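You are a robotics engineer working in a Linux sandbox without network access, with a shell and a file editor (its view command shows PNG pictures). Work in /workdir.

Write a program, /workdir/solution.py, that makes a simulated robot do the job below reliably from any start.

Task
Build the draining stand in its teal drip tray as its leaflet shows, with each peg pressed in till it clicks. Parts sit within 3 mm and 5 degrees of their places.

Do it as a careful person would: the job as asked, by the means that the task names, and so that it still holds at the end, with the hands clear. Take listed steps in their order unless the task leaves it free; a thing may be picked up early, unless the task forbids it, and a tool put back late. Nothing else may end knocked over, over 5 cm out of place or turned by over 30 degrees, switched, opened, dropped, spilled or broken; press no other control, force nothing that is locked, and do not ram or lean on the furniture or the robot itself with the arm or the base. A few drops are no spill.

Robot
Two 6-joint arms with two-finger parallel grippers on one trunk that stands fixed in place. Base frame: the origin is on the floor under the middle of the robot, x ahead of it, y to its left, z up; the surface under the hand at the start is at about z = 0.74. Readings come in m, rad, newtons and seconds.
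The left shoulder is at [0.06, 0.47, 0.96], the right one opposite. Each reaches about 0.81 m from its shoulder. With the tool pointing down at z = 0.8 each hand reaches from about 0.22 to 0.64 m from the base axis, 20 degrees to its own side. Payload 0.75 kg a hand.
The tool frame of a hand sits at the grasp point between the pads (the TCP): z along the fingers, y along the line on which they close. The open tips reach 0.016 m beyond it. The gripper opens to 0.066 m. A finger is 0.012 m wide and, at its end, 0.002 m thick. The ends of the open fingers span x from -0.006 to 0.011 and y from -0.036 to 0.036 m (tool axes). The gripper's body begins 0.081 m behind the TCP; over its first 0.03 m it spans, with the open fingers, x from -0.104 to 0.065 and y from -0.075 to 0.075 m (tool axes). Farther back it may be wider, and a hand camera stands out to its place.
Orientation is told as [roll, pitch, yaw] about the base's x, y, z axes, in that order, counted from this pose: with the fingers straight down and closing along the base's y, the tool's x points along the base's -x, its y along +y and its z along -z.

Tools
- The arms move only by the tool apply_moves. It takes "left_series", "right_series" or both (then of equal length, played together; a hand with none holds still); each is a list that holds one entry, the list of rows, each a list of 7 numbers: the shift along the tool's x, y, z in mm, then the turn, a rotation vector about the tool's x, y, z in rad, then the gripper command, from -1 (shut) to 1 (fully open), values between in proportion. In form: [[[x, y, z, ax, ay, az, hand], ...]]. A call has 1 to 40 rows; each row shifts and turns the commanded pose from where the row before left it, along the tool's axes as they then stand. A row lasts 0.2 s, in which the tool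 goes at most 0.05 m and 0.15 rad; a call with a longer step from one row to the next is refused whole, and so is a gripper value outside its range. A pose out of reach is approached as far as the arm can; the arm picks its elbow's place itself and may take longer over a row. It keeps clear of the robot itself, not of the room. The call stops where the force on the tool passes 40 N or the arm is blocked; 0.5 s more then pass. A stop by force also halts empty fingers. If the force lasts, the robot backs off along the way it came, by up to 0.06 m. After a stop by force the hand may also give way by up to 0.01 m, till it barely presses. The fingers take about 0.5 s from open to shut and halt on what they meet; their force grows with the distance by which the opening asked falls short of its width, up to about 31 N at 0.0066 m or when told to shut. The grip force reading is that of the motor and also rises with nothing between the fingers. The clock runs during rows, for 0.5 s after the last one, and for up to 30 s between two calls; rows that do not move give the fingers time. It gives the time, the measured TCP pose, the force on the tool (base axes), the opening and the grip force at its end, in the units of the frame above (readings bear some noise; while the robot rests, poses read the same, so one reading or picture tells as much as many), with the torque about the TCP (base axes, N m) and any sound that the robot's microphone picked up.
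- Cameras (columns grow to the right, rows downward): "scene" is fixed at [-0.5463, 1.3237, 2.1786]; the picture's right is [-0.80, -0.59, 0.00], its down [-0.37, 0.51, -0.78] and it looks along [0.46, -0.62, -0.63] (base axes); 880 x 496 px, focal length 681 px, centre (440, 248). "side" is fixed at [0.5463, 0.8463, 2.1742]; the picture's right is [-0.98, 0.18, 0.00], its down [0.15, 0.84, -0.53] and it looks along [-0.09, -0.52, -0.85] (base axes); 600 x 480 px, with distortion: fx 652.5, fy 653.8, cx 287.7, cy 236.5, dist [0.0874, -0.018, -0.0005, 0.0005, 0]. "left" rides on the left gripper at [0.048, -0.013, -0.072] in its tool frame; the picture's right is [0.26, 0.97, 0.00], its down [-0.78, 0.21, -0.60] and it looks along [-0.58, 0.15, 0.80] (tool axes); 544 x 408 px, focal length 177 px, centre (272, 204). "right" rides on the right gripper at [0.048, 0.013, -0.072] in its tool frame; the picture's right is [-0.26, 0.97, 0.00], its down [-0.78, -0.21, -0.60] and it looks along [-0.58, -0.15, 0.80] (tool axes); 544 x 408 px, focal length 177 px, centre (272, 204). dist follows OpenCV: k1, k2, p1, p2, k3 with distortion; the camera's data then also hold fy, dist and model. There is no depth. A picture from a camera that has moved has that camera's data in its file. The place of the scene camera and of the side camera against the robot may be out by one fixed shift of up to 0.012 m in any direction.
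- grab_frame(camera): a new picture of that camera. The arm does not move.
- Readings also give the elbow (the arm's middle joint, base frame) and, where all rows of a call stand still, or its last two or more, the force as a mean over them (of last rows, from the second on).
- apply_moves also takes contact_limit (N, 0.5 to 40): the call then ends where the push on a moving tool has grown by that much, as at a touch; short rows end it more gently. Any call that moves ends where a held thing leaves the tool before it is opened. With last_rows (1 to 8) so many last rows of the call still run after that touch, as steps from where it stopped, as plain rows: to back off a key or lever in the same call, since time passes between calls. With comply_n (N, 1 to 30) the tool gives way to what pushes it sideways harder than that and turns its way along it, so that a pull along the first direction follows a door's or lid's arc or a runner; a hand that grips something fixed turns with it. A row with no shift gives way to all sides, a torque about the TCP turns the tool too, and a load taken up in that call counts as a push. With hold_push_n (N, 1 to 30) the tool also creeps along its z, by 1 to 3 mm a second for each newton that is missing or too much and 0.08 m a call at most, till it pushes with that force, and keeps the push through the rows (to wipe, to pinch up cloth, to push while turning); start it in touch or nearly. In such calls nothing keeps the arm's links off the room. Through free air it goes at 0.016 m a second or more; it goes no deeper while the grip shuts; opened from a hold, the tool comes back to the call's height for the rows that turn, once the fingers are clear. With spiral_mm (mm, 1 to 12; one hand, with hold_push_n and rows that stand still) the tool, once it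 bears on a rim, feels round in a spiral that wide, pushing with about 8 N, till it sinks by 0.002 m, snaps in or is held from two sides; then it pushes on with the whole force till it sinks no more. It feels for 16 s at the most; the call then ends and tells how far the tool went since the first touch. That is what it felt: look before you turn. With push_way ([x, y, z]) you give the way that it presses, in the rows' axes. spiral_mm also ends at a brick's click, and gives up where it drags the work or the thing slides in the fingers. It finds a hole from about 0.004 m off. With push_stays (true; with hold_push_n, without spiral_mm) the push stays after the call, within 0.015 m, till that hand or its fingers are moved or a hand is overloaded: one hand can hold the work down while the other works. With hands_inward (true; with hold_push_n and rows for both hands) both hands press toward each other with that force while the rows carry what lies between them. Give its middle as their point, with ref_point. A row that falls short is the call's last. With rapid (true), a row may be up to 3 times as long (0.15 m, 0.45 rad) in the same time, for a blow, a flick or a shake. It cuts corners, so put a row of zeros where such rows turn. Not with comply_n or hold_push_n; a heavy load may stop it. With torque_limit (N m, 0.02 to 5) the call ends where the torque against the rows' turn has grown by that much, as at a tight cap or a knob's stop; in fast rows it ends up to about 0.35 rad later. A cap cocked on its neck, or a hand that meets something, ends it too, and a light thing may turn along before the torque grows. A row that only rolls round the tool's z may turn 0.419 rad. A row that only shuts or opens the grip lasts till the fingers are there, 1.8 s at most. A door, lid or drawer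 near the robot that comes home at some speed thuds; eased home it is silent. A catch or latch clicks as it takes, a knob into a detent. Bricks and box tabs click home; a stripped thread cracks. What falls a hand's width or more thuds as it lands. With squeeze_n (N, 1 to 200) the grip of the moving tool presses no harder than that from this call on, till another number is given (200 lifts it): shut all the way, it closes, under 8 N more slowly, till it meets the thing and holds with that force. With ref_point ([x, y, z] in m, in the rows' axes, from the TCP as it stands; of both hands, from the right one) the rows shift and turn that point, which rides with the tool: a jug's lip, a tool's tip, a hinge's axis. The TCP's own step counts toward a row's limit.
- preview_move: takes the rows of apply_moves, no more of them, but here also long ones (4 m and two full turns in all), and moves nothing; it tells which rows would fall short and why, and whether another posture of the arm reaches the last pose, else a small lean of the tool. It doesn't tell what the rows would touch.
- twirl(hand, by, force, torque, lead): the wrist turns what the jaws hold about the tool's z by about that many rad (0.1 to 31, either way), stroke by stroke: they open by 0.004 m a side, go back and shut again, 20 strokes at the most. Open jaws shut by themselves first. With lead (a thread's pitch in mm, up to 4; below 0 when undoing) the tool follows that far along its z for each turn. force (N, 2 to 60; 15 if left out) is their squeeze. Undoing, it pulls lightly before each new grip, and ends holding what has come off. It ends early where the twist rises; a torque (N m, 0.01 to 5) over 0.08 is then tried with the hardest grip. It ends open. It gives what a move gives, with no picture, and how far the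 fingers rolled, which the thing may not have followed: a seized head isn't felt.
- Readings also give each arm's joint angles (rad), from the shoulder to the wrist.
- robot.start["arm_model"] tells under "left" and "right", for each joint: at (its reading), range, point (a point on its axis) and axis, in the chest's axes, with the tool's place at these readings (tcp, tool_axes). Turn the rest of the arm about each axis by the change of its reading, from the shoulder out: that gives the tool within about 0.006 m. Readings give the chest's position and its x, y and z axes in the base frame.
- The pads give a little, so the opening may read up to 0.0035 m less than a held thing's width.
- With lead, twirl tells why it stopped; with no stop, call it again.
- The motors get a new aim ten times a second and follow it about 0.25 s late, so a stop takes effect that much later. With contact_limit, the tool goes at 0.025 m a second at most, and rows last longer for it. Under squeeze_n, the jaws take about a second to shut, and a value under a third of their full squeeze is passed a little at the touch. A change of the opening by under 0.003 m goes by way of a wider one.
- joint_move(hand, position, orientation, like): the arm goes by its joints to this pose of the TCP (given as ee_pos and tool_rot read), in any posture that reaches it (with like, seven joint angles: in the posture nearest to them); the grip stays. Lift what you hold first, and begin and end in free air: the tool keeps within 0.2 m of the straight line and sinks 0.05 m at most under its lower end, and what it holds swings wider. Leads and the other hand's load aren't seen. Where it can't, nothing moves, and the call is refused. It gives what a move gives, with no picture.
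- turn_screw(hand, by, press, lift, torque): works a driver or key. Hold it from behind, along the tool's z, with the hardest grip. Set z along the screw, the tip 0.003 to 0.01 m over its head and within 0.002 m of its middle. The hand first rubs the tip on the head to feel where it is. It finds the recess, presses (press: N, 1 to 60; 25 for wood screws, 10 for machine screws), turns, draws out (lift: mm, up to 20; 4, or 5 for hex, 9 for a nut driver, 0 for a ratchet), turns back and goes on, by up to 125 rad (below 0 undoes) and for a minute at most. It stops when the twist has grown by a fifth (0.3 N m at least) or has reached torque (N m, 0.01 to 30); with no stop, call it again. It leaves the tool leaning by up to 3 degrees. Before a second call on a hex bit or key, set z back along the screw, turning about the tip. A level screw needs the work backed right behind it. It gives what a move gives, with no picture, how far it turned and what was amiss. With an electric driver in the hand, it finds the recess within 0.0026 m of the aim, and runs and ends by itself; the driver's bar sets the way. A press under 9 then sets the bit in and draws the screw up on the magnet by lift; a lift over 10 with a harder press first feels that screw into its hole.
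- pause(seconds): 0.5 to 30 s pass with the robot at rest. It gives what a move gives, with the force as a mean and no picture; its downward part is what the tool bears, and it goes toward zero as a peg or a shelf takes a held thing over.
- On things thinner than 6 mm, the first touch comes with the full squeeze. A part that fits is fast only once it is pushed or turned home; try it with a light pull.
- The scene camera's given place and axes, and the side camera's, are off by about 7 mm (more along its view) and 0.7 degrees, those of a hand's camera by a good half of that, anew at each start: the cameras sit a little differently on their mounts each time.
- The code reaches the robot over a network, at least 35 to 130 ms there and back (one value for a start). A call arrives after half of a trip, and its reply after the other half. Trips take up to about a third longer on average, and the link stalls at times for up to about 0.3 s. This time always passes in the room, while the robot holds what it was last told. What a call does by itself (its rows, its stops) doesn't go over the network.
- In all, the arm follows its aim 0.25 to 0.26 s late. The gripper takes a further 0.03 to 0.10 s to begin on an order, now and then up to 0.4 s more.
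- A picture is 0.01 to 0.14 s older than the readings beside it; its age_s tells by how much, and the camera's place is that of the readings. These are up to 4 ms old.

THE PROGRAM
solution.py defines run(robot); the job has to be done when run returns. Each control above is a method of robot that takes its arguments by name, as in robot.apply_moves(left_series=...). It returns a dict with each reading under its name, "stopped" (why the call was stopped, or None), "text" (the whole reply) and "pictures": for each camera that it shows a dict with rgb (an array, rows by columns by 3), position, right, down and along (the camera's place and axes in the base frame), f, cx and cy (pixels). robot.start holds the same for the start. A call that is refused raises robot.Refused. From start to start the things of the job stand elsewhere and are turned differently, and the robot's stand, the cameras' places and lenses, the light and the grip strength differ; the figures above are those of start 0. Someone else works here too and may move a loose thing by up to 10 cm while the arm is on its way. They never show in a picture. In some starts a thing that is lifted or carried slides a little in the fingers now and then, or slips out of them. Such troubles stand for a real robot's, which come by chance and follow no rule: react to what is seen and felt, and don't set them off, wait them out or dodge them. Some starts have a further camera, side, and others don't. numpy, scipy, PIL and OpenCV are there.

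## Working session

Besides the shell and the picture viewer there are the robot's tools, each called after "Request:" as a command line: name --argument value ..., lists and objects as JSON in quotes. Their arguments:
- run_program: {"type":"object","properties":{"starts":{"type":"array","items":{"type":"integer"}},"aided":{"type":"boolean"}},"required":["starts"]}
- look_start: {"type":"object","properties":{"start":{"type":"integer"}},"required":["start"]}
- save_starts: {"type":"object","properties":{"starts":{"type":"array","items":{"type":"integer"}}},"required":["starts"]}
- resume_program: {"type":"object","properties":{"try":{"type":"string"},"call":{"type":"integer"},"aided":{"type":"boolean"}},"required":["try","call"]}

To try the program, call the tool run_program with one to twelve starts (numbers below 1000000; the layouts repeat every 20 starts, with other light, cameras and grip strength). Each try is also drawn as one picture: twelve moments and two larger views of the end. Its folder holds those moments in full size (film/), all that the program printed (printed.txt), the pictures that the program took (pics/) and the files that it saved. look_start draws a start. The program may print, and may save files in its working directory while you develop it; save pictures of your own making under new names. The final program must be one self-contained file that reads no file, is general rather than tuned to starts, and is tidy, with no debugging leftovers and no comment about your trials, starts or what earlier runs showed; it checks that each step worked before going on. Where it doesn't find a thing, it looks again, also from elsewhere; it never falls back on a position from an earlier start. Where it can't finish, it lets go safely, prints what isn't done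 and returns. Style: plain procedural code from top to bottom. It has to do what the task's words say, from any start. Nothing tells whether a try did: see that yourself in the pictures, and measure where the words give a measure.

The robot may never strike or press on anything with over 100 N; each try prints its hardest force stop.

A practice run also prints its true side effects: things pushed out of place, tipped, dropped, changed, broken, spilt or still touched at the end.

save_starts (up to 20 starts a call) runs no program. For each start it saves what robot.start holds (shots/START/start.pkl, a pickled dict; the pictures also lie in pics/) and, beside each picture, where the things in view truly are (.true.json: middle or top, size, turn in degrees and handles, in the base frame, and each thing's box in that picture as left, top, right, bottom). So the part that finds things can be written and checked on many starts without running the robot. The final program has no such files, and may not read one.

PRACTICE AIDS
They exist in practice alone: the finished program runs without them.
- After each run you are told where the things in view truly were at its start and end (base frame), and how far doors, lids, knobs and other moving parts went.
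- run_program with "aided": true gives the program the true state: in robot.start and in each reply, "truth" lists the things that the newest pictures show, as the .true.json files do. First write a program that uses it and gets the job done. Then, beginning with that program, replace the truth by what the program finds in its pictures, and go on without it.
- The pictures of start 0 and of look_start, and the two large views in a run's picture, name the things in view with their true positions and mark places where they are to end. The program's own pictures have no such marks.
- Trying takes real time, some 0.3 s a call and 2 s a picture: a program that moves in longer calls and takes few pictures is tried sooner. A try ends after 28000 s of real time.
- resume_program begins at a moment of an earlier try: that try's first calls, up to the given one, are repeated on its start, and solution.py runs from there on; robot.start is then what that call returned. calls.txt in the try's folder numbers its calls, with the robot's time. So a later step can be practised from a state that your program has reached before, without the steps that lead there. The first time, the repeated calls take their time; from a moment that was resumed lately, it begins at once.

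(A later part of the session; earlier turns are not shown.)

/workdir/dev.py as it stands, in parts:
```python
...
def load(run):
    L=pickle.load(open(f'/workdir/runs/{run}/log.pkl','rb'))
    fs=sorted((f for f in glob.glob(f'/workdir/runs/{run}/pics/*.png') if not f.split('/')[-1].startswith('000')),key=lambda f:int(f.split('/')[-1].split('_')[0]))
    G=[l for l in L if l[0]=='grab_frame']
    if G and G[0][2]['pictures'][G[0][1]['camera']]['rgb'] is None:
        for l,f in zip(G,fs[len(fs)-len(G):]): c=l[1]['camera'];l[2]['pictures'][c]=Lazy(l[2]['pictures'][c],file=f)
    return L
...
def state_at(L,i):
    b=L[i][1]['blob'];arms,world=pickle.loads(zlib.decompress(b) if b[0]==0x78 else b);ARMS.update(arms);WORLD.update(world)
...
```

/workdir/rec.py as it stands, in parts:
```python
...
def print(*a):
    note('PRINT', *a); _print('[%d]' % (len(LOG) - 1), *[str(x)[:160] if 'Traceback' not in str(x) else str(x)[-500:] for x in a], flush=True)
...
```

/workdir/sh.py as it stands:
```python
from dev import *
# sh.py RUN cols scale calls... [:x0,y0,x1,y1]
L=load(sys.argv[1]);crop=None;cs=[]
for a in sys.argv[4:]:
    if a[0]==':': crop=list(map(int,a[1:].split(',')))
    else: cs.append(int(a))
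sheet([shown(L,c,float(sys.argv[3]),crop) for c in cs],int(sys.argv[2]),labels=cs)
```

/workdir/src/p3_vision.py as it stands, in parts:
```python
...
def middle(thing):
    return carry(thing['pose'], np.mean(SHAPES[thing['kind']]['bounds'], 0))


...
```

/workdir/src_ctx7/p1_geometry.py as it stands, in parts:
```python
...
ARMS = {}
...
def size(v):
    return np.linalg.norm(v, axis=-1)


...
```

View /workdir/v/a.png

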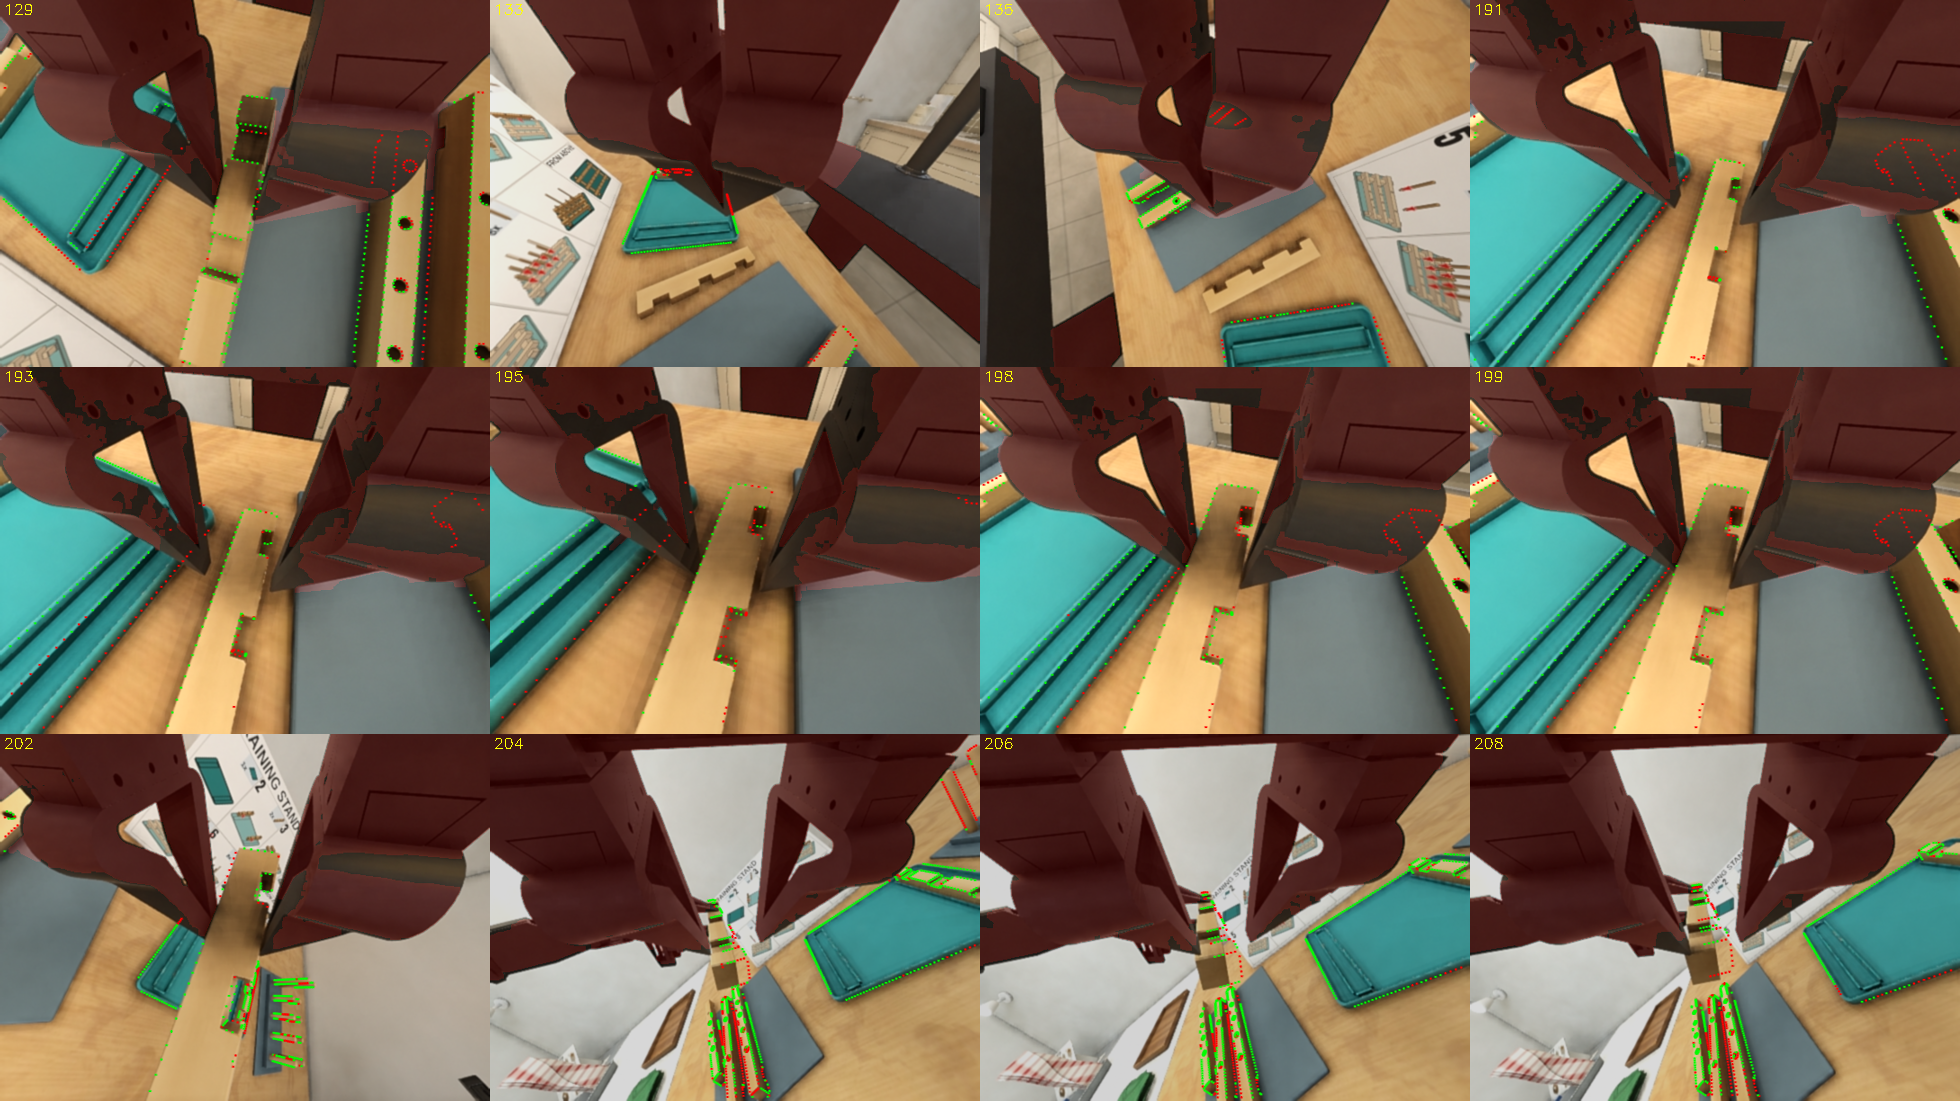

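```bash
cd /workdir && cat t35.py; python3 t35.py 042_start57 190 215; python3 sh.py 042_start57 3 2.5 198 202 208 :140,60,400,408
```

```text
from dev import *
# t35.py RUN a b : model against truth at each picture with a load
L=load(sys.argv[1]);a,b=int(sys.argv[2]),int(sys.argv[3])
N={}
for l in open(f'runs/{sys.argv[1]}/notes.txt'):
    if l[0]=='[': N.setdefault(int(l[1:l.index(']')]),[]).append(l[l.index(']')+2:].strip())
for i in range(a,min(b,len(L)-1)):
    n,k,r=L[i]
    if n!='grab_frame' or 'truth' not in r: continue
    state_at(L,i+1);arm=ARMS.get(k['camera'])
    if not arm or not arm['load']: continue
    ld=arm['load'];T=[t for t in r['truth'] if ld['kind'] in t['name']]
    if not T: continue
    t=min(T,key=lambda t:size(t['centre']-middle(ld)))
    tr=[t for t in r['truth'] if 'tray' in t['name']]
    g=(middle(WORLD['tray'])-tr[0]['centre'])*1000*(1,1,0) if tr else 0
    home=0.7705+PEGS[ld['kind']]/2 if ld['kind'] in PEGS else 0
    ln=[x for x in N.get(i,[]) if x.startswith('load')];hn=[x for x in N.get(i,[]) if x.startswith('HEIGHT')];sn=[x for x in N.get(i,[]) if x.startswith('stand')]
    print(i,arm['hand'][0],ld['kind'][:5],'lean %3.0f'%np.degrees(np.arcsin(arm['hold'][0,2])),'err',np.round((middle(ld)-t['centre'])*1000-g,1),'tilt %.0f/%d'%(np.degrees(np.arccos(ld['pose'][2,2])),t['tilt']),'trueH %.1f'%((t['centre'][2]-home)*1000),'|',ln[0][5:16] if ln else '','|',sn[0].split('[')[1].split()[2] if sn else '',hn[0][7:24] if hn else '')
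198 l beare lean  -0 err [ 1.9 -1.8 -2.7] tilt 91/90 trueH 801.0 | 1 0.67 88 [ |  
199 l beare lean  -0 err [ 1.9 -1.8 -2.7] tilt 91/90 trueH 801.0 | 1 0.7 88 [  |  
202 l beare lean  -0 err [ 2.  -2.6 -2. ] tilt 39/38 trueH 993.0 | 1 0.78 69 [ |  
213 l beare lean  -0 err [ 7.7 -2.  -4.3] tilt 39/39 trueH 993.0 |  |  
```

View /workdir/v/a.png

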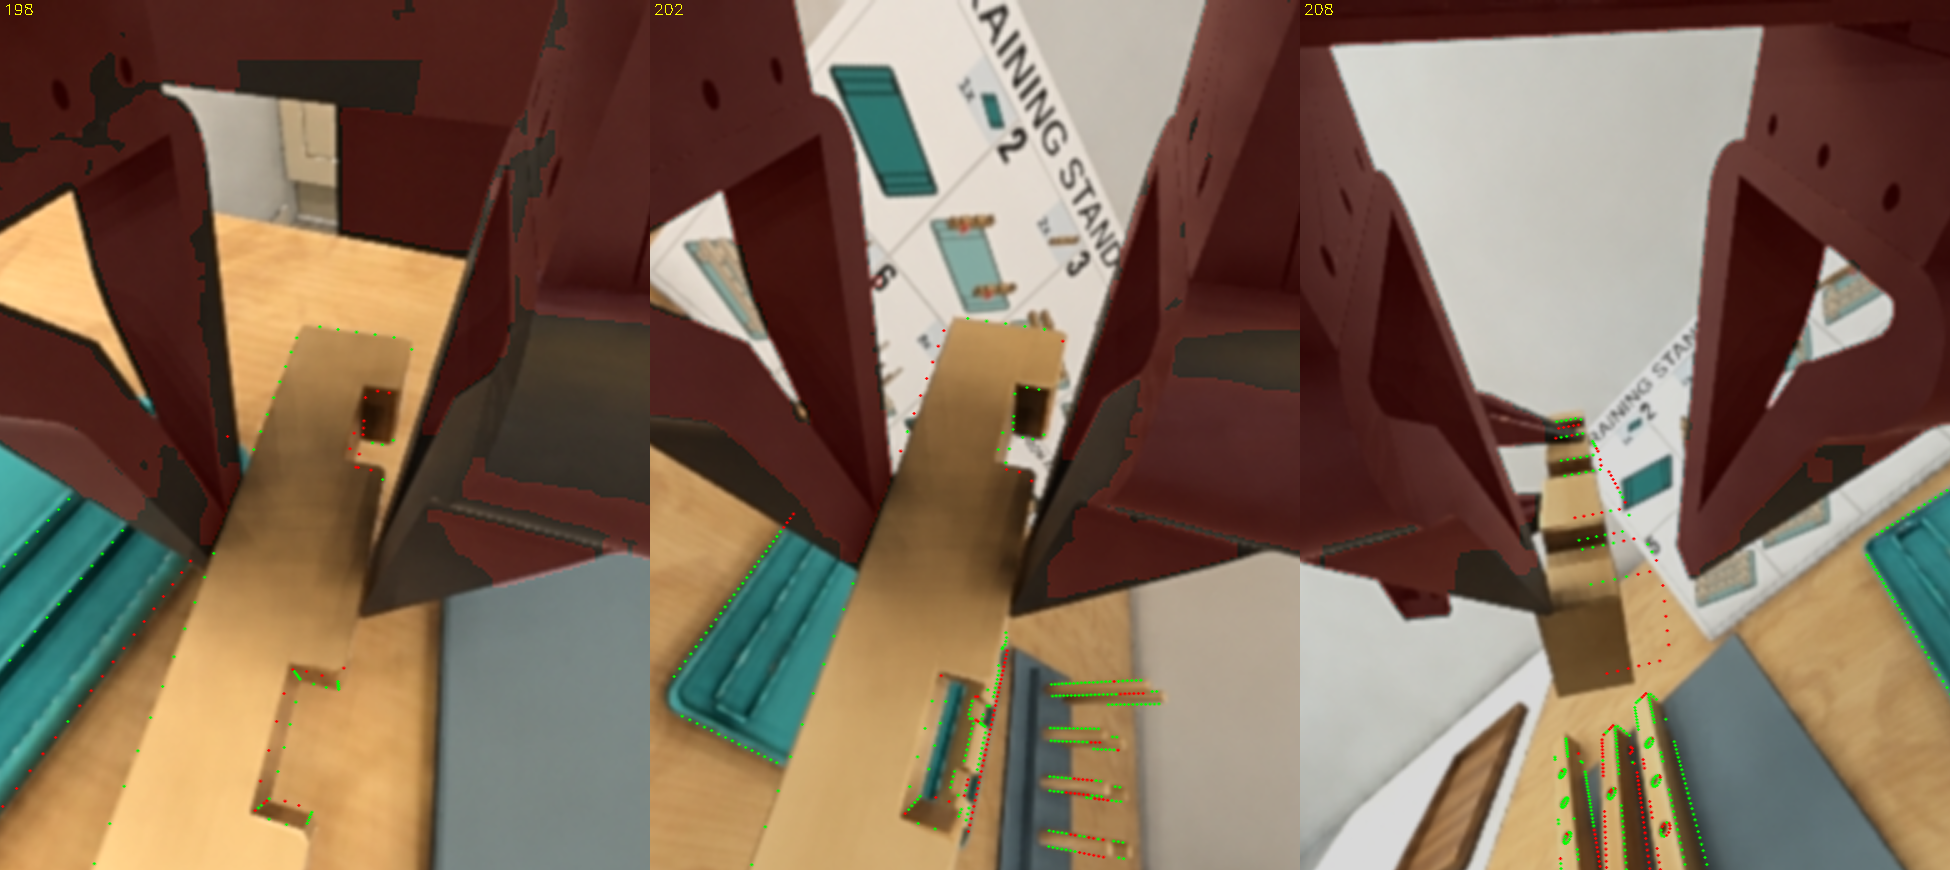

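```bash
cd /workdir && cat > t42.py <<'E'
from dev import *
import sys
# changes of true poses of things not held
for run in sys.argv[1:]:
    L=pickle.load(open(f'/workdir/runs/{run}/log.pkl','rb'))
    print('==',run)
    known={}
    for i,l in enumerate(L):
        t=l[2].get('truth')
        if not t: continue
        if 'blob' in l[1]: state_at(L,i)
        for x in t:
            c=np.array(x['centre']);K=known.setdefault(x['name'],[])
            if not any(size(c-k[0])<0.008 for k in K):
                held=[a['hand'] for a in ARMS.values() if a['load'] and size(middle(a['load'])-c)<0.08] if i else []
                if i>60 and not held and ('peg' not in x['name'] or c[2]<0.79): print(i,x['name'],c,x['yaw'],x['tilt'],'near',[(np.round(k[0],3),k[1]) for k in K if size(c-k[0])<0.12][:2])
                K.append((c,x['yaw']))
E
python3 t42.py 042_start50 042_start59 042_start42 042_start57 042_start58 042_start41 042_start44 042_start46 042_start49 042_start52 042_start53 042_start55| cut -c1-220
```

```text
== 042_start50
102 cross bearer [0.46 0.02 0.81] 3.0 0 near [(array([0.45, 0.1 , 0.75]), 175.0)]
128 cross bearer [0.31 0.05 0.9 ] 27.0 103 near []
129 cross bearer [0.32 0.01 0.97] 122.0 52 near [(array([0.31, 0.05, 0.9 ]), 27.0)]
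139 cross bearer [ 0.31 -0.02  0.91] -80.0 99 near [(array([0.31, 0.05, 0.9 ]), 27.0), (array([0.32, 0.01, 0.97]), 122.0)]
153 cross bearer [ 0.41 -0.19  0.84] -66.0 11 near []
181 plate rail [0.46 0.12 0.84] 20.0 19 near []
182 plate rail [ 0.4  -0.09  0.82] 92.0 1 near []
212 plate rail [0.37 0.2  0.83] -115.0 26 near [(array([0.45, 0.24, 0.76]), -2.0), (array([0.45, 0.24, 0.81]), -2.0)]
213 plate rail [ 0.37 -0.04  0.94] -94.0 16 near []
227 plate rail [ 0.46 -0.08  0.82] -87.0 0 near [(array([ 0.4 , -0.09,  0.82]), 92.0), (array([ 0.4 , -0.08,  0.79]), 93.0)]
272 cup rail [ 0.38 -0.04  0.98] 103.0 13 near []
286 cup rail [ 0.53 -0.08  0.81] 93.0 0 near []
== 042_start59
101 cross bearer [0.51 0.04 0.81] 171.0 1 near []
128 cross bearer [0.32 0.23 0.89] -56.0 31 near [(array([0.4 , 0.2 , 0.81]), -176.0)]
129 cross bearer [0.4  0.02 0.96] 91.0 8 near []
142 cross bearer [ 0.47 -0.17  0.82] -51.0 17 near []
171 plate rail [0.55 0.14 0.98] 130.0 57 near []
172 plate rail [ 0.44 -0.06  0.82] -98.0 1 near []
201 plate rail [0.39 0.22 0.92] 147.0 43 near []
202 plate rail [ 0.32 -0.03  0.95] -85.0 11 near []
216 plate rail [ 0.5  -0.07  0.82] -99.0 2 near [(array([ 0.44, -0.06,  0.82]), -98.0), (array([ 0.44, -0.06,  0.79]), -98.0)]
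237 cup rail [0.61 0.4  0.75] -171.0 0 near [(array([0.52, 0.44, 0.75]), -170.0)]
308 cup rail [0.63 0.31 0.94] -113.0 52 near []
309 cup rail [ 0.37 -0.04  0.93] 87.0 10 near []
323 cup rail [ 0.56 -0.08  0.82] 81.0 1 near []
== 042_start42
100 cross bearer [0.46 0.09 0.81] 6.0 0 near []
127 cross bearer [0.44 0.03 0.85] -120.0 15 near [(array([0.46, 0.09, 0.81]), 6.0), (array([0.46, 0.09, 0.77]), 6.0)]
128 cross bearer [ 0.48 -0.12  0.81] -174.0 1 near []
180 plate rail [0.5  0.2  0.76] 27.0 90 near [(array([0.46, 0.31, 0.76]), -3.0)]
232 plate rail [0.58 0.36 0.9 ] -125.0 28 near []
233 plate rail [ 0.47 -0.01  0.81] -84.0 6 near []
264 plate rail [ 0.39 -0.03  0.97] -25.0 46 near []
277 plate rail [ 0.41 -0.02  0.82] -83.0 2 near [(array([ 0.47, -0.01,  0.81]), -84.0), (array([ 0.48, -0.01,  0.79]), -84.0)]
307 cup rail [0.67 0.23 0.97] 89.0 38 near []
308 cup rail [ 0.54 -0.01  0.82] 96.0 0 near []
== 042_start57
101 cross bearer [0.33 0.04 0.92] 99.0 11 near [(array([0.31, 0.03, 0.81]), 99.0)]
102 cross bearer [ 0.46 -0.2   0.82] -46.0 9 near []
201 cross bearer [0.39 0.08 0.99] 7.0 38 near [(array([0.33, 0.04, 0.92]), 99.0)]
== 042_start58
98 cross bearer [ 0.37 -0.08  0.81] -62.0 0 near []
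124 cross bearer [0.56 0.12 0.91] 53.0 30 near []
125 cross bearer [0.55 0.02 0.81] 119.0 3 near []
152 plate rail [0.45 0.29 0.87] 48.0 13 near [(array([0.46, 0.29, 0.76]), -2.0), (array([0.46, 0.39, 0.81]), -2.0)]
153 plate rail [0.4  0.01 0.96] 90.0 8 near []
166 plate rail [ 0.38 -0.06  0.91] -84.0 43 near [(array([0.4 , 0.01, 0.96]), 90.0)]
167 plate rail [ 0.46 -0.03  0.82] 28.0 1 near []
244 plate rail [ 0.49 -0.01  1.  ] -114.0 67 near [(array([0.4 , 0.01, 0.96]), 90.0)]
275 cup rail [0.47 0.13 0.85] -80.0 19 near []
276 cup rail [0.43 0.03 0.82] -151.0 1 near [(array([0.47, 0.13, 0.85]), -80.0)]
379 long peg [ 0.33 -0.05  0.78] -41.0 116 near [(array([0.38, 0.  , 0.86]), -26.0), (array([0.38, 0.  , 0.85]), -26.0)]
== 042_start41
102 cross bearer [0.39 0.1  0.81] 3.0 0 near []
159 cross bearer [ 0.5  -0.11  0.91] -78.0 49 near []
160 cross bearer [ 0.41 -0.1   0.81] 3.0 1 near []
188 plate rail [0.34 0.   0.82] 92.0 0 near []
220 plate rail [0.33 0.02 0.98] 128.0 53 near []
234 plate rail [0.4  0.   0.82] 93.0 0 near [(array([0.34, 0.  , 0.82]), 92.0), (array([ 0.34, -0.  ,  0.79]), 93.0)]
264 cup rail [0.55 0.19 0.88] 53.0 26 near []
265 cup rail [0.46 0.   0.82] 93.0 1 near []
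== 042_start44
99 cross bearer [ 0.51 -0.2   0.81] -176.0 0 near []
126 cross bearer [0.49 0.01 0.81] 4.0 1 near []
151 plate rail [0.49 0.27 0.92] 67.0 13 near []
152 plate rail [ 0.44 -0.1   0.82] 94.0 1 near []
182 plate rail [0.5  0.08 0.93] 60.0 48 near []
183 plate rail [ 0.37 -0.04  0.93] -94.0 12 near []
198 plate rail [ 0.5  -0.09  0.82] -86.0 1 near [(array([ 0.44, -0.1 ,  0.82]), 94.0), (array([ 0.44, -0.09,  0.8 ]), 95.0)]
239 cup rail [0.36 0.03 0.88] -146.0 20 near []
240 cup rail [ 0.37 -0.04  0.93] -94.0 10 near [(array([0.36, 0.03, 0.88]), -146.0)]
254 cup rail [ 0.56 -0.09  0.82] -86.0 1 near []
== 042_start46
100 cross bearer [ 0.46 -0.19  0.81] 2.0 1 near []
127 cross bearer [0.44 0.09 0.9 ] -121.0 7 near []
128 cross bearer [0.46 0.02 0.81] -178.0 0 near [(array([0.44, 0.09, 0.9 ]), -121.0)]
155 plate rail [0.47 0.2  0.88] 56.0 21 near []
156 plate rail [ 0.4  -0.09  0.82] 92.0 1 near []
200 plate rail [0.4  0.06 0.92] 51.0 25 near []
214 plate rail [ 0.46 -0.09  0.82] 92.0 0 near [(array([ 0.4 , -0.09,  0.82]), 92.0), (array([ 0.4 , -0.09,  0.8 ]), 92.0)]
244 cup rail [0.35 0.05 0.97] 102.0 15 near []
257 cup rail [ 0.52 -0.09  0.82] 92.0 0 near []
== 042_start49
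101 cross bearer [ 0.36 -0.03  0.81] 81.0 1 near []
130 cross bearer [0.31 0.06 0.92] -148.0 93 near []
145 cross bearer [ 0.57 -0.07  0.81] -99.0 1 near []
172 plate rail [ 0.38 -0.03  0.98] 104.0 15 near []
186 plate rail [ 0.45 -0.13  0.87] -43.0 22 near []
218 plate rail [0.39 0.09 0.98] -157.0 28 near [(array([ 0.38, -0.03,  0.98]), 104.0)]
234 plate rail [ 0.46 -0.09  0.87] 137.0 21 near [(array([ 0.45, -0.13,  0.87]), -43.0), (array([ 0.46, -0.1 ,  0.87]), -9.0)]
265 cup rail [0.48 0.   0.88] 172.0 6 near []
== 042_start52
99 cross bearer [0.5  0.06 0.81] 16.0 1 near [(array([0.54, 0.17, 0.81]), 1.0)]
125 cross bearer [ 0.44 -0.02  0.95] 131.0 58 near []
127 cross bearer [ 0.56 -0.14  0.81] -164.0 1 near []
154 plate rail [0.6  0.06 1.05] -167.0 84 near []
155 plate rail [ 0.48 -0.05  0.82] -73.0 1 near []
195 plate rail [0.66 0.34 1.03] 44.0 41 near []
196 plate rail [ 0.51 -0.01  0.85] -106.0 10 near [(array([ 0.48, -0.05,  0.82]), -73.0), (array([ 0.48, -0.05,  0.79]), -73.0)]
239 cup rail [0.38 0.09 0.93] -146.0 25 near []
240 cup rail [0.34 0.02 0.97] -90.0 19 near [(array([0.38, 0.09, 0.93]), -146.0)]
255 cup rail [0.44 0.06 0.93] -105.0 14 near [(array([0.38, 0.09, 0.93]), -146.0), (array([0.34, 0.02, 0.97]), -90.0)]
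269 cup rail [ 0.59 -0.01  0.82] -74.0 0 near []
== 042_start53
98 cross bearer [0.48 0.05 0.86] -11.0 5 near []
127 cross bearer [ 0.4  -0.01  0.95] -126.0 33 near []
142 cross bearer [ 0.42 -0.15  0.86] 121.0 36 near []
171 plate rail [0.47 0.26 0.89] 10.0 16 near []
172 plate rail [ 0.4  -0.03  0.82] 79.0 1 near []
201 plate rail [0.6  0.12 1.03] 126.0 64 near []
202 plate rail [ 0.46 -0.04  0.82] -101.0 1 near [(array([ 0.4 , -0.03,  0.82]), 79.0), (array([ 0.4 , -0.03,  0.79]), 79.0)]
231 cup rail [0.51 0.27 0.88] 101.0 38 near [(array([0.49, 0.34, 0.81]), 15.0)]
232 cup rail [ 0.36 -0.04  0.93] -95.0 13 near []
246 cup rail [ 0.52 -0.05  0.82] -100.0 1 near []
== 042_start55
101 cross bearer [ 0.47 -0.17  0.81] 180.0 0 near []
128 cross bearer [0.41 0.12 0.87] -59.0 15 near [(array([0.39, 0.19, 0.81]), -3.0)]
129 cross bearer [0.46 0.04 0.81] -180.0 1 near [(array([0.41, 0.12, 0.87]), -59.0)]
156 plate rail [0.48 0.31 0.88] 29.0 13 near []
157 plate rail [ 0.41 -0.07  0.82] 90.0 1 near []
188 plate rail [ 0.5  -0.05  1.06] 88.0 83 near []
189 plate rail [ 0.47 -0.06  0.83] -90.0 1 near [(array([ 0.41, -0.07,  0.82]), 90.0), (array([ 0.41, -0.06,  0.8 ]), 91.0)]
218 cup rail [0.39 0.01 0.95] 58.0 15 near []
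232 cup rail [ 0.53 -0.06  0.82] 91.0 1 near []
```

```bash
cd /workdir && grep -H -E "load [1-4]" runs/042_*/notes.txt | sed -e 's/runs.042_start//' -e 's/.notes.txt//' | cut -c1-90 | awk '{print}' | head -120
```

```text
41:[186] load 1 0.76 89 [-0.3  0.6  0.5  0.8 -2.4 -0.5]
41:[233] load 1 0.78 91 [ -0.3  -0.7  -0.   -3.5   2.1 -10.2]
41:[471] load 1 0.84 38 [ 0.1 -0.  -0.4 -0.7 -0.8 -0.1]
41:[539] load 1 0.69 38 [-2.   1.2 -0.5 17.9 33.  -0. ]
41:[542] load 1 0.91 40 [  1.8  -1.    2.9 -20.7 -27.7  -0. ]
41:[615] load 1 0.79 37 [  1.3  -1.7   1.3 -30.2  -9.5  -0. ]
41:[626] load 1 0.79 19 [-0.2 -0.3  0.  -3.6 -0.8  0. ]
41:[636] load 1 0.82 22 [  0.3  -1.4   0.2 -22.7  -3.7  -0.2]
41:[647] load 1 0.79 19 [-0.6  1.3  0.1 20.7  6.7 -0. ]
41:[659] load 1 0.79 19 [  0.2  -0.8   0.1 -12.   -2.8  -0. ]
42:[230] load 1 0.82 137 [ 0.   0.5  0.  -4.  -3.5  1.3]
42:[231] load 1 0.82 139 [ 0.  -0.  -0.1 -2.8 -0.8 -0.1]
42:[262] load 1 0.65 115 [-3.7  0.1  0.1  2.3 -6.6 10.2]
42:[265] load 1 0.65 116 [-0.  -0.  -0.   2.6 -0.4 -1.2]
42:[341] load 1 0.89 55 [  1.1  -0.7  -3.1  -5.7 -10.1   0.1]
44:[98] load 1 0.76 130 [ 0.   0.   1.2  0.2  6.6 -1.3]
44:[153] load 1 0.75 81 [ 0.1  0.2 -0.1 -0.3  0.5 -1. ]
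44:[155] load 1 0.76 82 [ 0.  -0.1  0.2 -0.2  1.3  1.1]
44:[165] load 1 0.75 71 [ -0.1  -0.4   1.6   0.4 -15.3  -4.9]
44:[614] load 1 0.81 23 [  2.   -1.9   0.6 -32.2 -29.7  -0.4]
44:[645] load 1 0.8 26 [ 0.  -0.1  0.3 -1.1 -0.8  0. ]
46:[139] load 1 0.8 85 [-0.  -0.1  0.2  0.5  8.2 -1.9]
46:[154] load 1 0.8 71 [-0.1 -0.1  0.1  1.5  1.7  3.7]
46:[157] load 1 0.86 73 [-0.4 -0.1  1.   3.   5.9  0.4]
46:[159] load 1 0.84 73 [0.  0.  0.1 2.6 0.4 0.2]
46:[166] load 1 0.84 69 [  0.4   0.6  -1.9  -1.2 -27.9  -9.5]
46:[482] load 1 0.79 34 [  0.9  -1.1  -2.5 -14.7 -15.2   0.1]
46:[589] load 1 0.84 20 [-2.4  2.6  0.1 41.3 38.8 -0.6]
49:[128] load 1 0.69 55 [ 0.4  0.7  0.1  0.6 -3.9  4.5]
49:[132] load 1 0.75 44 [-0.1 -0.5  0.6  0.1 -1.9 -2.2]
49:[170] load 1 0.78 103 [-0.2  0.8 -0.9 -2.6 -7.3 -1.8]
49:[565] load 1 0.87 23 [-1.8  1.1 -0.1 17.4 29.4 -0.4]
49:[577] load 1 0.87 25 [-1.6  1.   0.3 16.2 26.1 -0.4]
49:[588] load 1 0.85 19 [  1.2  -0.6   4.3 -11.  -21.    0.1]
49:[600] load 1 0.77 23 [  1.8  -1.1  -4.3 -16.5 -29.7   0.3]
49:[630] load 1 0.77 30 [ 0.6  2.9 -0.1 46.4 -9.7  0.2]
49:[652] load 1 0.79 43 [-0.   0.2  0.1  1.8  0.6 -0. ]
50:[103] load 1 0.83 72 [1.  0.8 3.2 0.1 6.  2.6]
50:[126] load 2 0.66 73 [ -0.3  -5.9  -0.5   1.5 -22.4 157.7]
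50:[130] load 1 0.67 60 [ -0.1  -2.5   0.5  -1.5  -1.6 -52.2]
50:[135] load 1 0.63 60 [ 0.   0.5  0.  -0.3  1.2 -5.9]
50:[141] load 1 0.7 73 [ -0.    4.4  -0.4  -1.8  -1.6 -43. ]
50:[180] load 1 0.79 78 [-0.1  0.   1.4  1.6 16.2  5.4]
50:[210] load 1 0.79 58 [ -0.2  -0.5  -1.7   0.7  45.2 -11.8]
50:[214] load 1 0.84 56 [  0.4   0.1   1.5   1.5 -41.8   7.3]
50:[226] load 1 0.79 72 [-0.2  0.  -0.8 -0.2 -7.2 -1. ]
50:[228] load 1 0.76 74 [ 0.2 -0.6 -0.2 -2.6 -2.7  5.3]
50:[230] load 1 0.78 63 [ -0.2   0.1   0.6  -3.  -11.6   3.1]
50:[240] load 1 0.81 63 [-0.2  0.4  2.1 -0.9 42.3 -6.1]
50:[255] load 1 0.76 59 [ 0.1 -0.   0.3 -0.9  1.   1.2]
50:[299] load 1 0.74 65 [-0.2  0.4  1.2  4.8 -4.7 11.5]
50:[376] load 1 0.82 39 [-0.8  1.   2.7 16.4 13.2  0.1]
50:[378] load 1 0.91 37 [  1.1  -1.1  -2.8 -17.5 -16.2  -0.1]
50:[571] load 1 0.77 20 [ 0.5 -0.4  0.2 -5.2 -8.  -0.1]
52:[194] load 1 0.91 55 [ 2.1 -0.6  0.9 -1.6 -1.5 -7.8]
52:[241] load 1 0.85 58 [  2.2   0.6   2.9  -0.3 -14.1   1.1]
52:[411] load 1 0.92 37 [-0.   0.  -2.2 -0.4  1.6 -0. ]
55:[286] load 1 0.96 51 [-3.   2.1 -2.3 20.7 29.4  0.1]
55:[430] load 1 0.82 38 [-0.3  0.1 -0.   3.5  2.8  0. ]
55:[492] load 1 0.78 37 [-0.2  0.3 -0.1  3.6  3.  -0. ]
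55:[591] load 1 0.72 25 [  1.9  -0.8   0.8 -14.8 -27.9  -0.2]
57:[198] load 1 0.67 88 [ 0.1  1.7 -0.4  0.5 -4.7 23.7]
57:[199] load 1 0.7 88 [ 0.  -0.   0.   0.4 -1.  -0.8]
57:[202] load 1 0.78 69 [ 0.4  2.2 -0.2 -0.6  3.3 64.4]
58:[259] load 1 0.8 64 [ 0.   0.1  0.8 -0.5 10.1  0.1]
58:[340] load 1 0.79 38 [ 0.2  0.1  0.1  0.3 -2.2  0.1]
59:[175] load 1 0.88 64 [-0.4 -0.3  1.1  2.2  5.9  2.6]
59:[184] load 1 0.86 66 [ 0.1  0.2  1.1  0.6 34.8  4.1]
59:[215] load 1 0.82 76 [ 0.2  0.4  0.6  0.9 39.2  4.8]
59:[217] load 1 0.84 74 [  0.3   0.3  -0.8  -1.  -28.8  -7.5]
59:[322] load 1 0.73 113 [-1.2  0.4 -0.5 -3.1  1.6 -2.5]
59:[334] load 1 0.76 100 [  4.3  -0.1  -1.9   6.4 -18.    2. ]
```

```bash
cd /workdir && awk -F'[][]' '$2>=117 && $2<=156' runs/042_start50/notes.txt | cut -c1-200; python3 t35.py 042_start50 120 160; python3 sh.py 042_start50 4 1.8 124 126 130 132 135 141 143 145 :140,0,410,408
```

```text
[119] part 0.85 82 [0.1 0.5 0.1 0.1 1.3 4.1]
[121] part 0.84 158 [-0.1  0.  -0.1  0.  -0.  -1.6]
[121] part 0.78 76 [-0.2 -0.2 -0.1 -0.1 -0.4 -1.3]
[123] part 0.8 229 [-0.  -0.  -0.   0.  -0.  -1.6]
[123] part 0.72 71 [-0.  -0.1 -0.   0.2 -0.4 -0.7]
[123] miss [ 0.8 -2.  -4.2 -0.7  7.   2.7]
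[124] closed 27.1 of 28.0
[126] load 2 0.66 73 [ -0.3  -5.9  -0.5   1.5 -22.4 157.7]
[126] BRING 1 left cost 2.09 handover
[130] load 1 0.67 60 [ -0.1  -2.5   0.5  -1.5  -1.6 -52.2]
[133] part 0.28 62 [ 1.7 -0.7 -0.2 -0.6 -5.  56.1]
[133] PRINT Setback: the bearer is not where it was
[135] load 1 0.63 60 [ 0.   0.5  0.  -0.3  1.2 -5.9]
[135] BRING 1 left cost 2.21 handover
[141] load 1 0.7 73 [ -0.    4.4  -0.4  -1.8  -1.6 -43. ]
[143] part 0.81 64 [  0.8   2.3  -2.6   0.1   7.6 -54.2]
[145] part 0.8 133 [-0.1  0.2 -0.8 -0.2  8.4  1.2]
[145] part 0.8 66 [ 0.1  0.1 -0.3  0.2  3.5  1.5]
[147] part 0.77 215 [-0.1  0.1 -0.2 -1.3 -0.6  0.5]
[147] part 0.78 83 [-0.1  0.1  0.1 -1.3 -3.2 -0.9]
[147] miss [-0.5  0.5 -0.9 -1.5 -1.1  0.8]
[148] closed 19.6 of 20.0
[152] load 0 0.83 79 [ 0.4  0.3  0.4 -3.5 -6.4  1.3]
[152] BRING 1 right cost 0.44 direct
[155] load 0 0.84 84 [  0.1  -0.2   1.1   0.5 -14.5  -0.2]
[155] stand 0.64 145 [-0.  -0.4 -0.6 -1.3  0.3  0.5]
126 l beare lean   1 err [-1.7 -0.4  6.2] tilt 90/90 trueH 797.0 | 2 0.66 73 [ |  
130 l beare lean   1 err [2.4 1.7 7.1] tilt 52/52 trueH 974.0 | 1 0.67 60 [ |  
135 l beare lean   1 err [2.2 1.6 6.5] tilt 52/52 trueH 974.0 | 1 0.63 60 [ |  
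141 l beare lean   1 err [1.3 0.5 3.4] tilt 49/49 trueH 913.0 | 1 0.7 73 [  |  
152 r beare lean  10 err [ 0.2 -0.1 -0.4] tilt 49/49 trueH 914.0 | 0 0.83 79 [ |  
155 r beare lean   9 err [3.6 0.6 0. ] tilt 0/1 trueH 809.0 | 0 0.84 84 [ | -0.6 
157 r beare lean   9 err [2.9 0.2 0.3] tilt 0/1 trueH 775.0 | 0 0.81 79 [ | -0.3 Traceback (most recent call last):
  File "/workdir/sh.py", line 7, in <module>
    sheet([shown(L,c,float(sys.argv[3]),crop) for c in cs],int(sys.argv[2]),labels=cs)
           ~~~~~^^^^^^^^^^^^^^^^^^^^^^^^^^^^^
  File "/workdir/dev.py", line 71, in shown
    v=view_at(L,i)
  File "/workdir/dev.py", line 69, in view_at
    state_at(L,i);c=L[i][1]['camera'];return make_view(L[i][2]['pictures'][c],ARMS.get(c))
                    ~~~~~~~^^^^^^^^^^
KeyError: 'camera'
```

View /workdir/v/a.png

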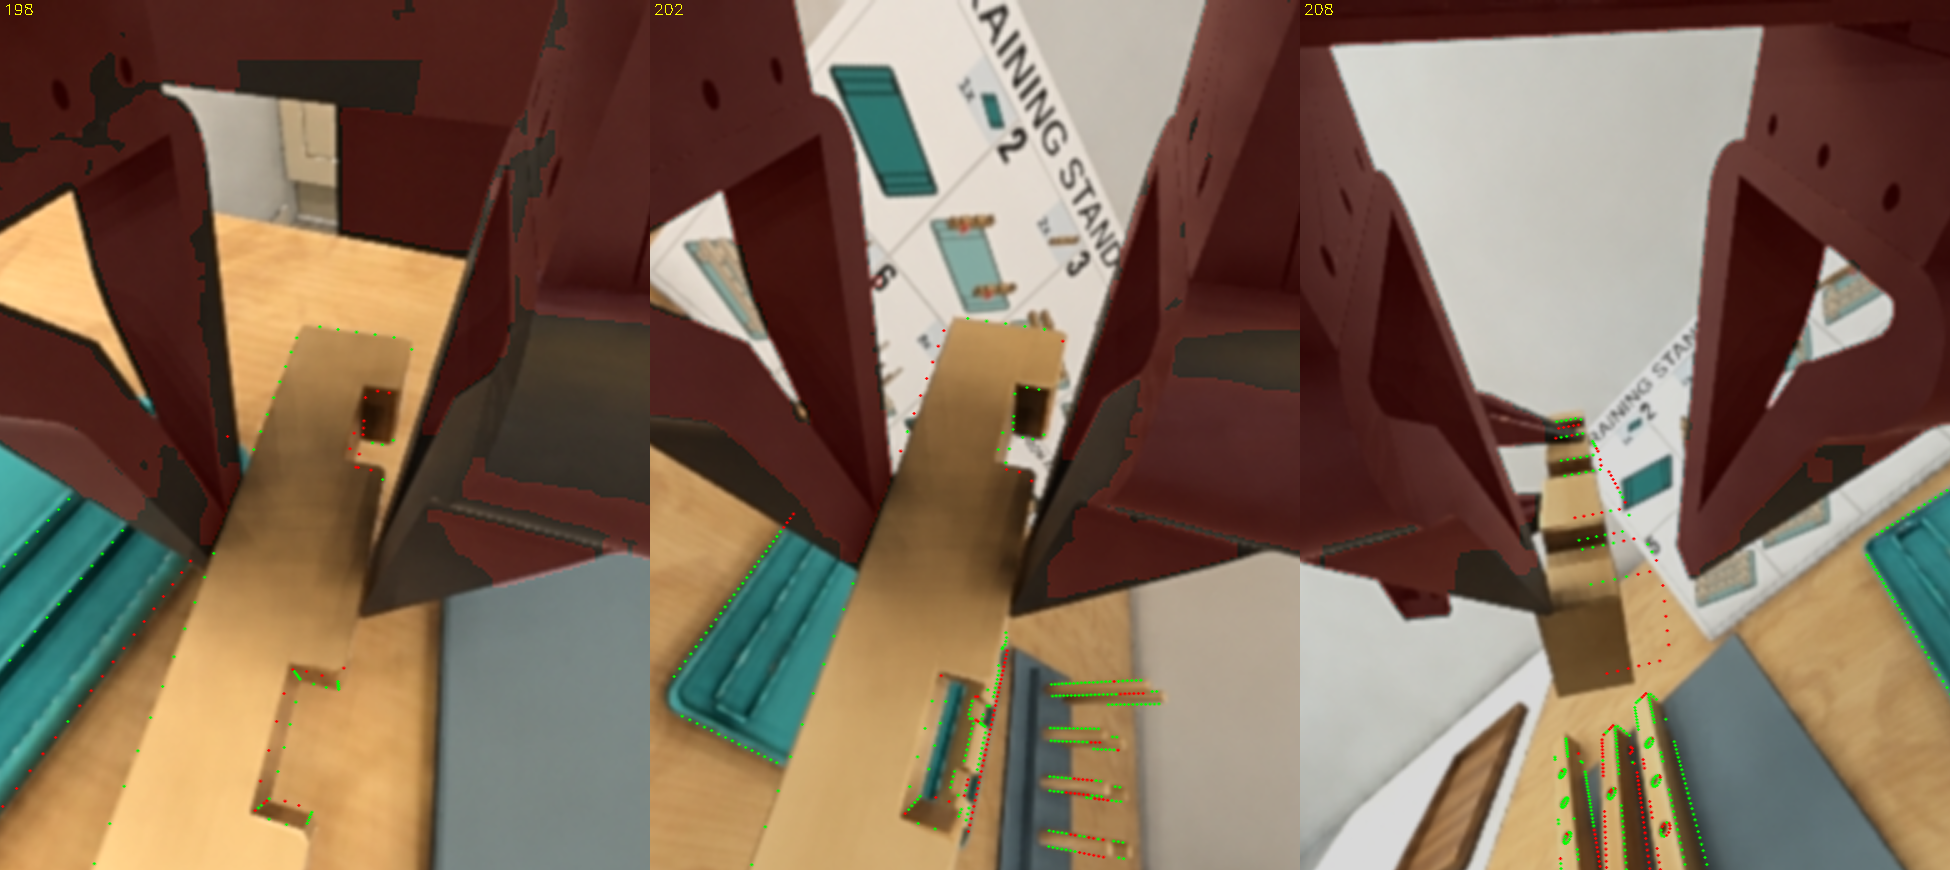

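```bash
cd /workdir && python3 sh.py 042_start50 4 1.8 123 126 130 133 135 141 143 147 :140,0,410,408
```

```text
(no output)
```

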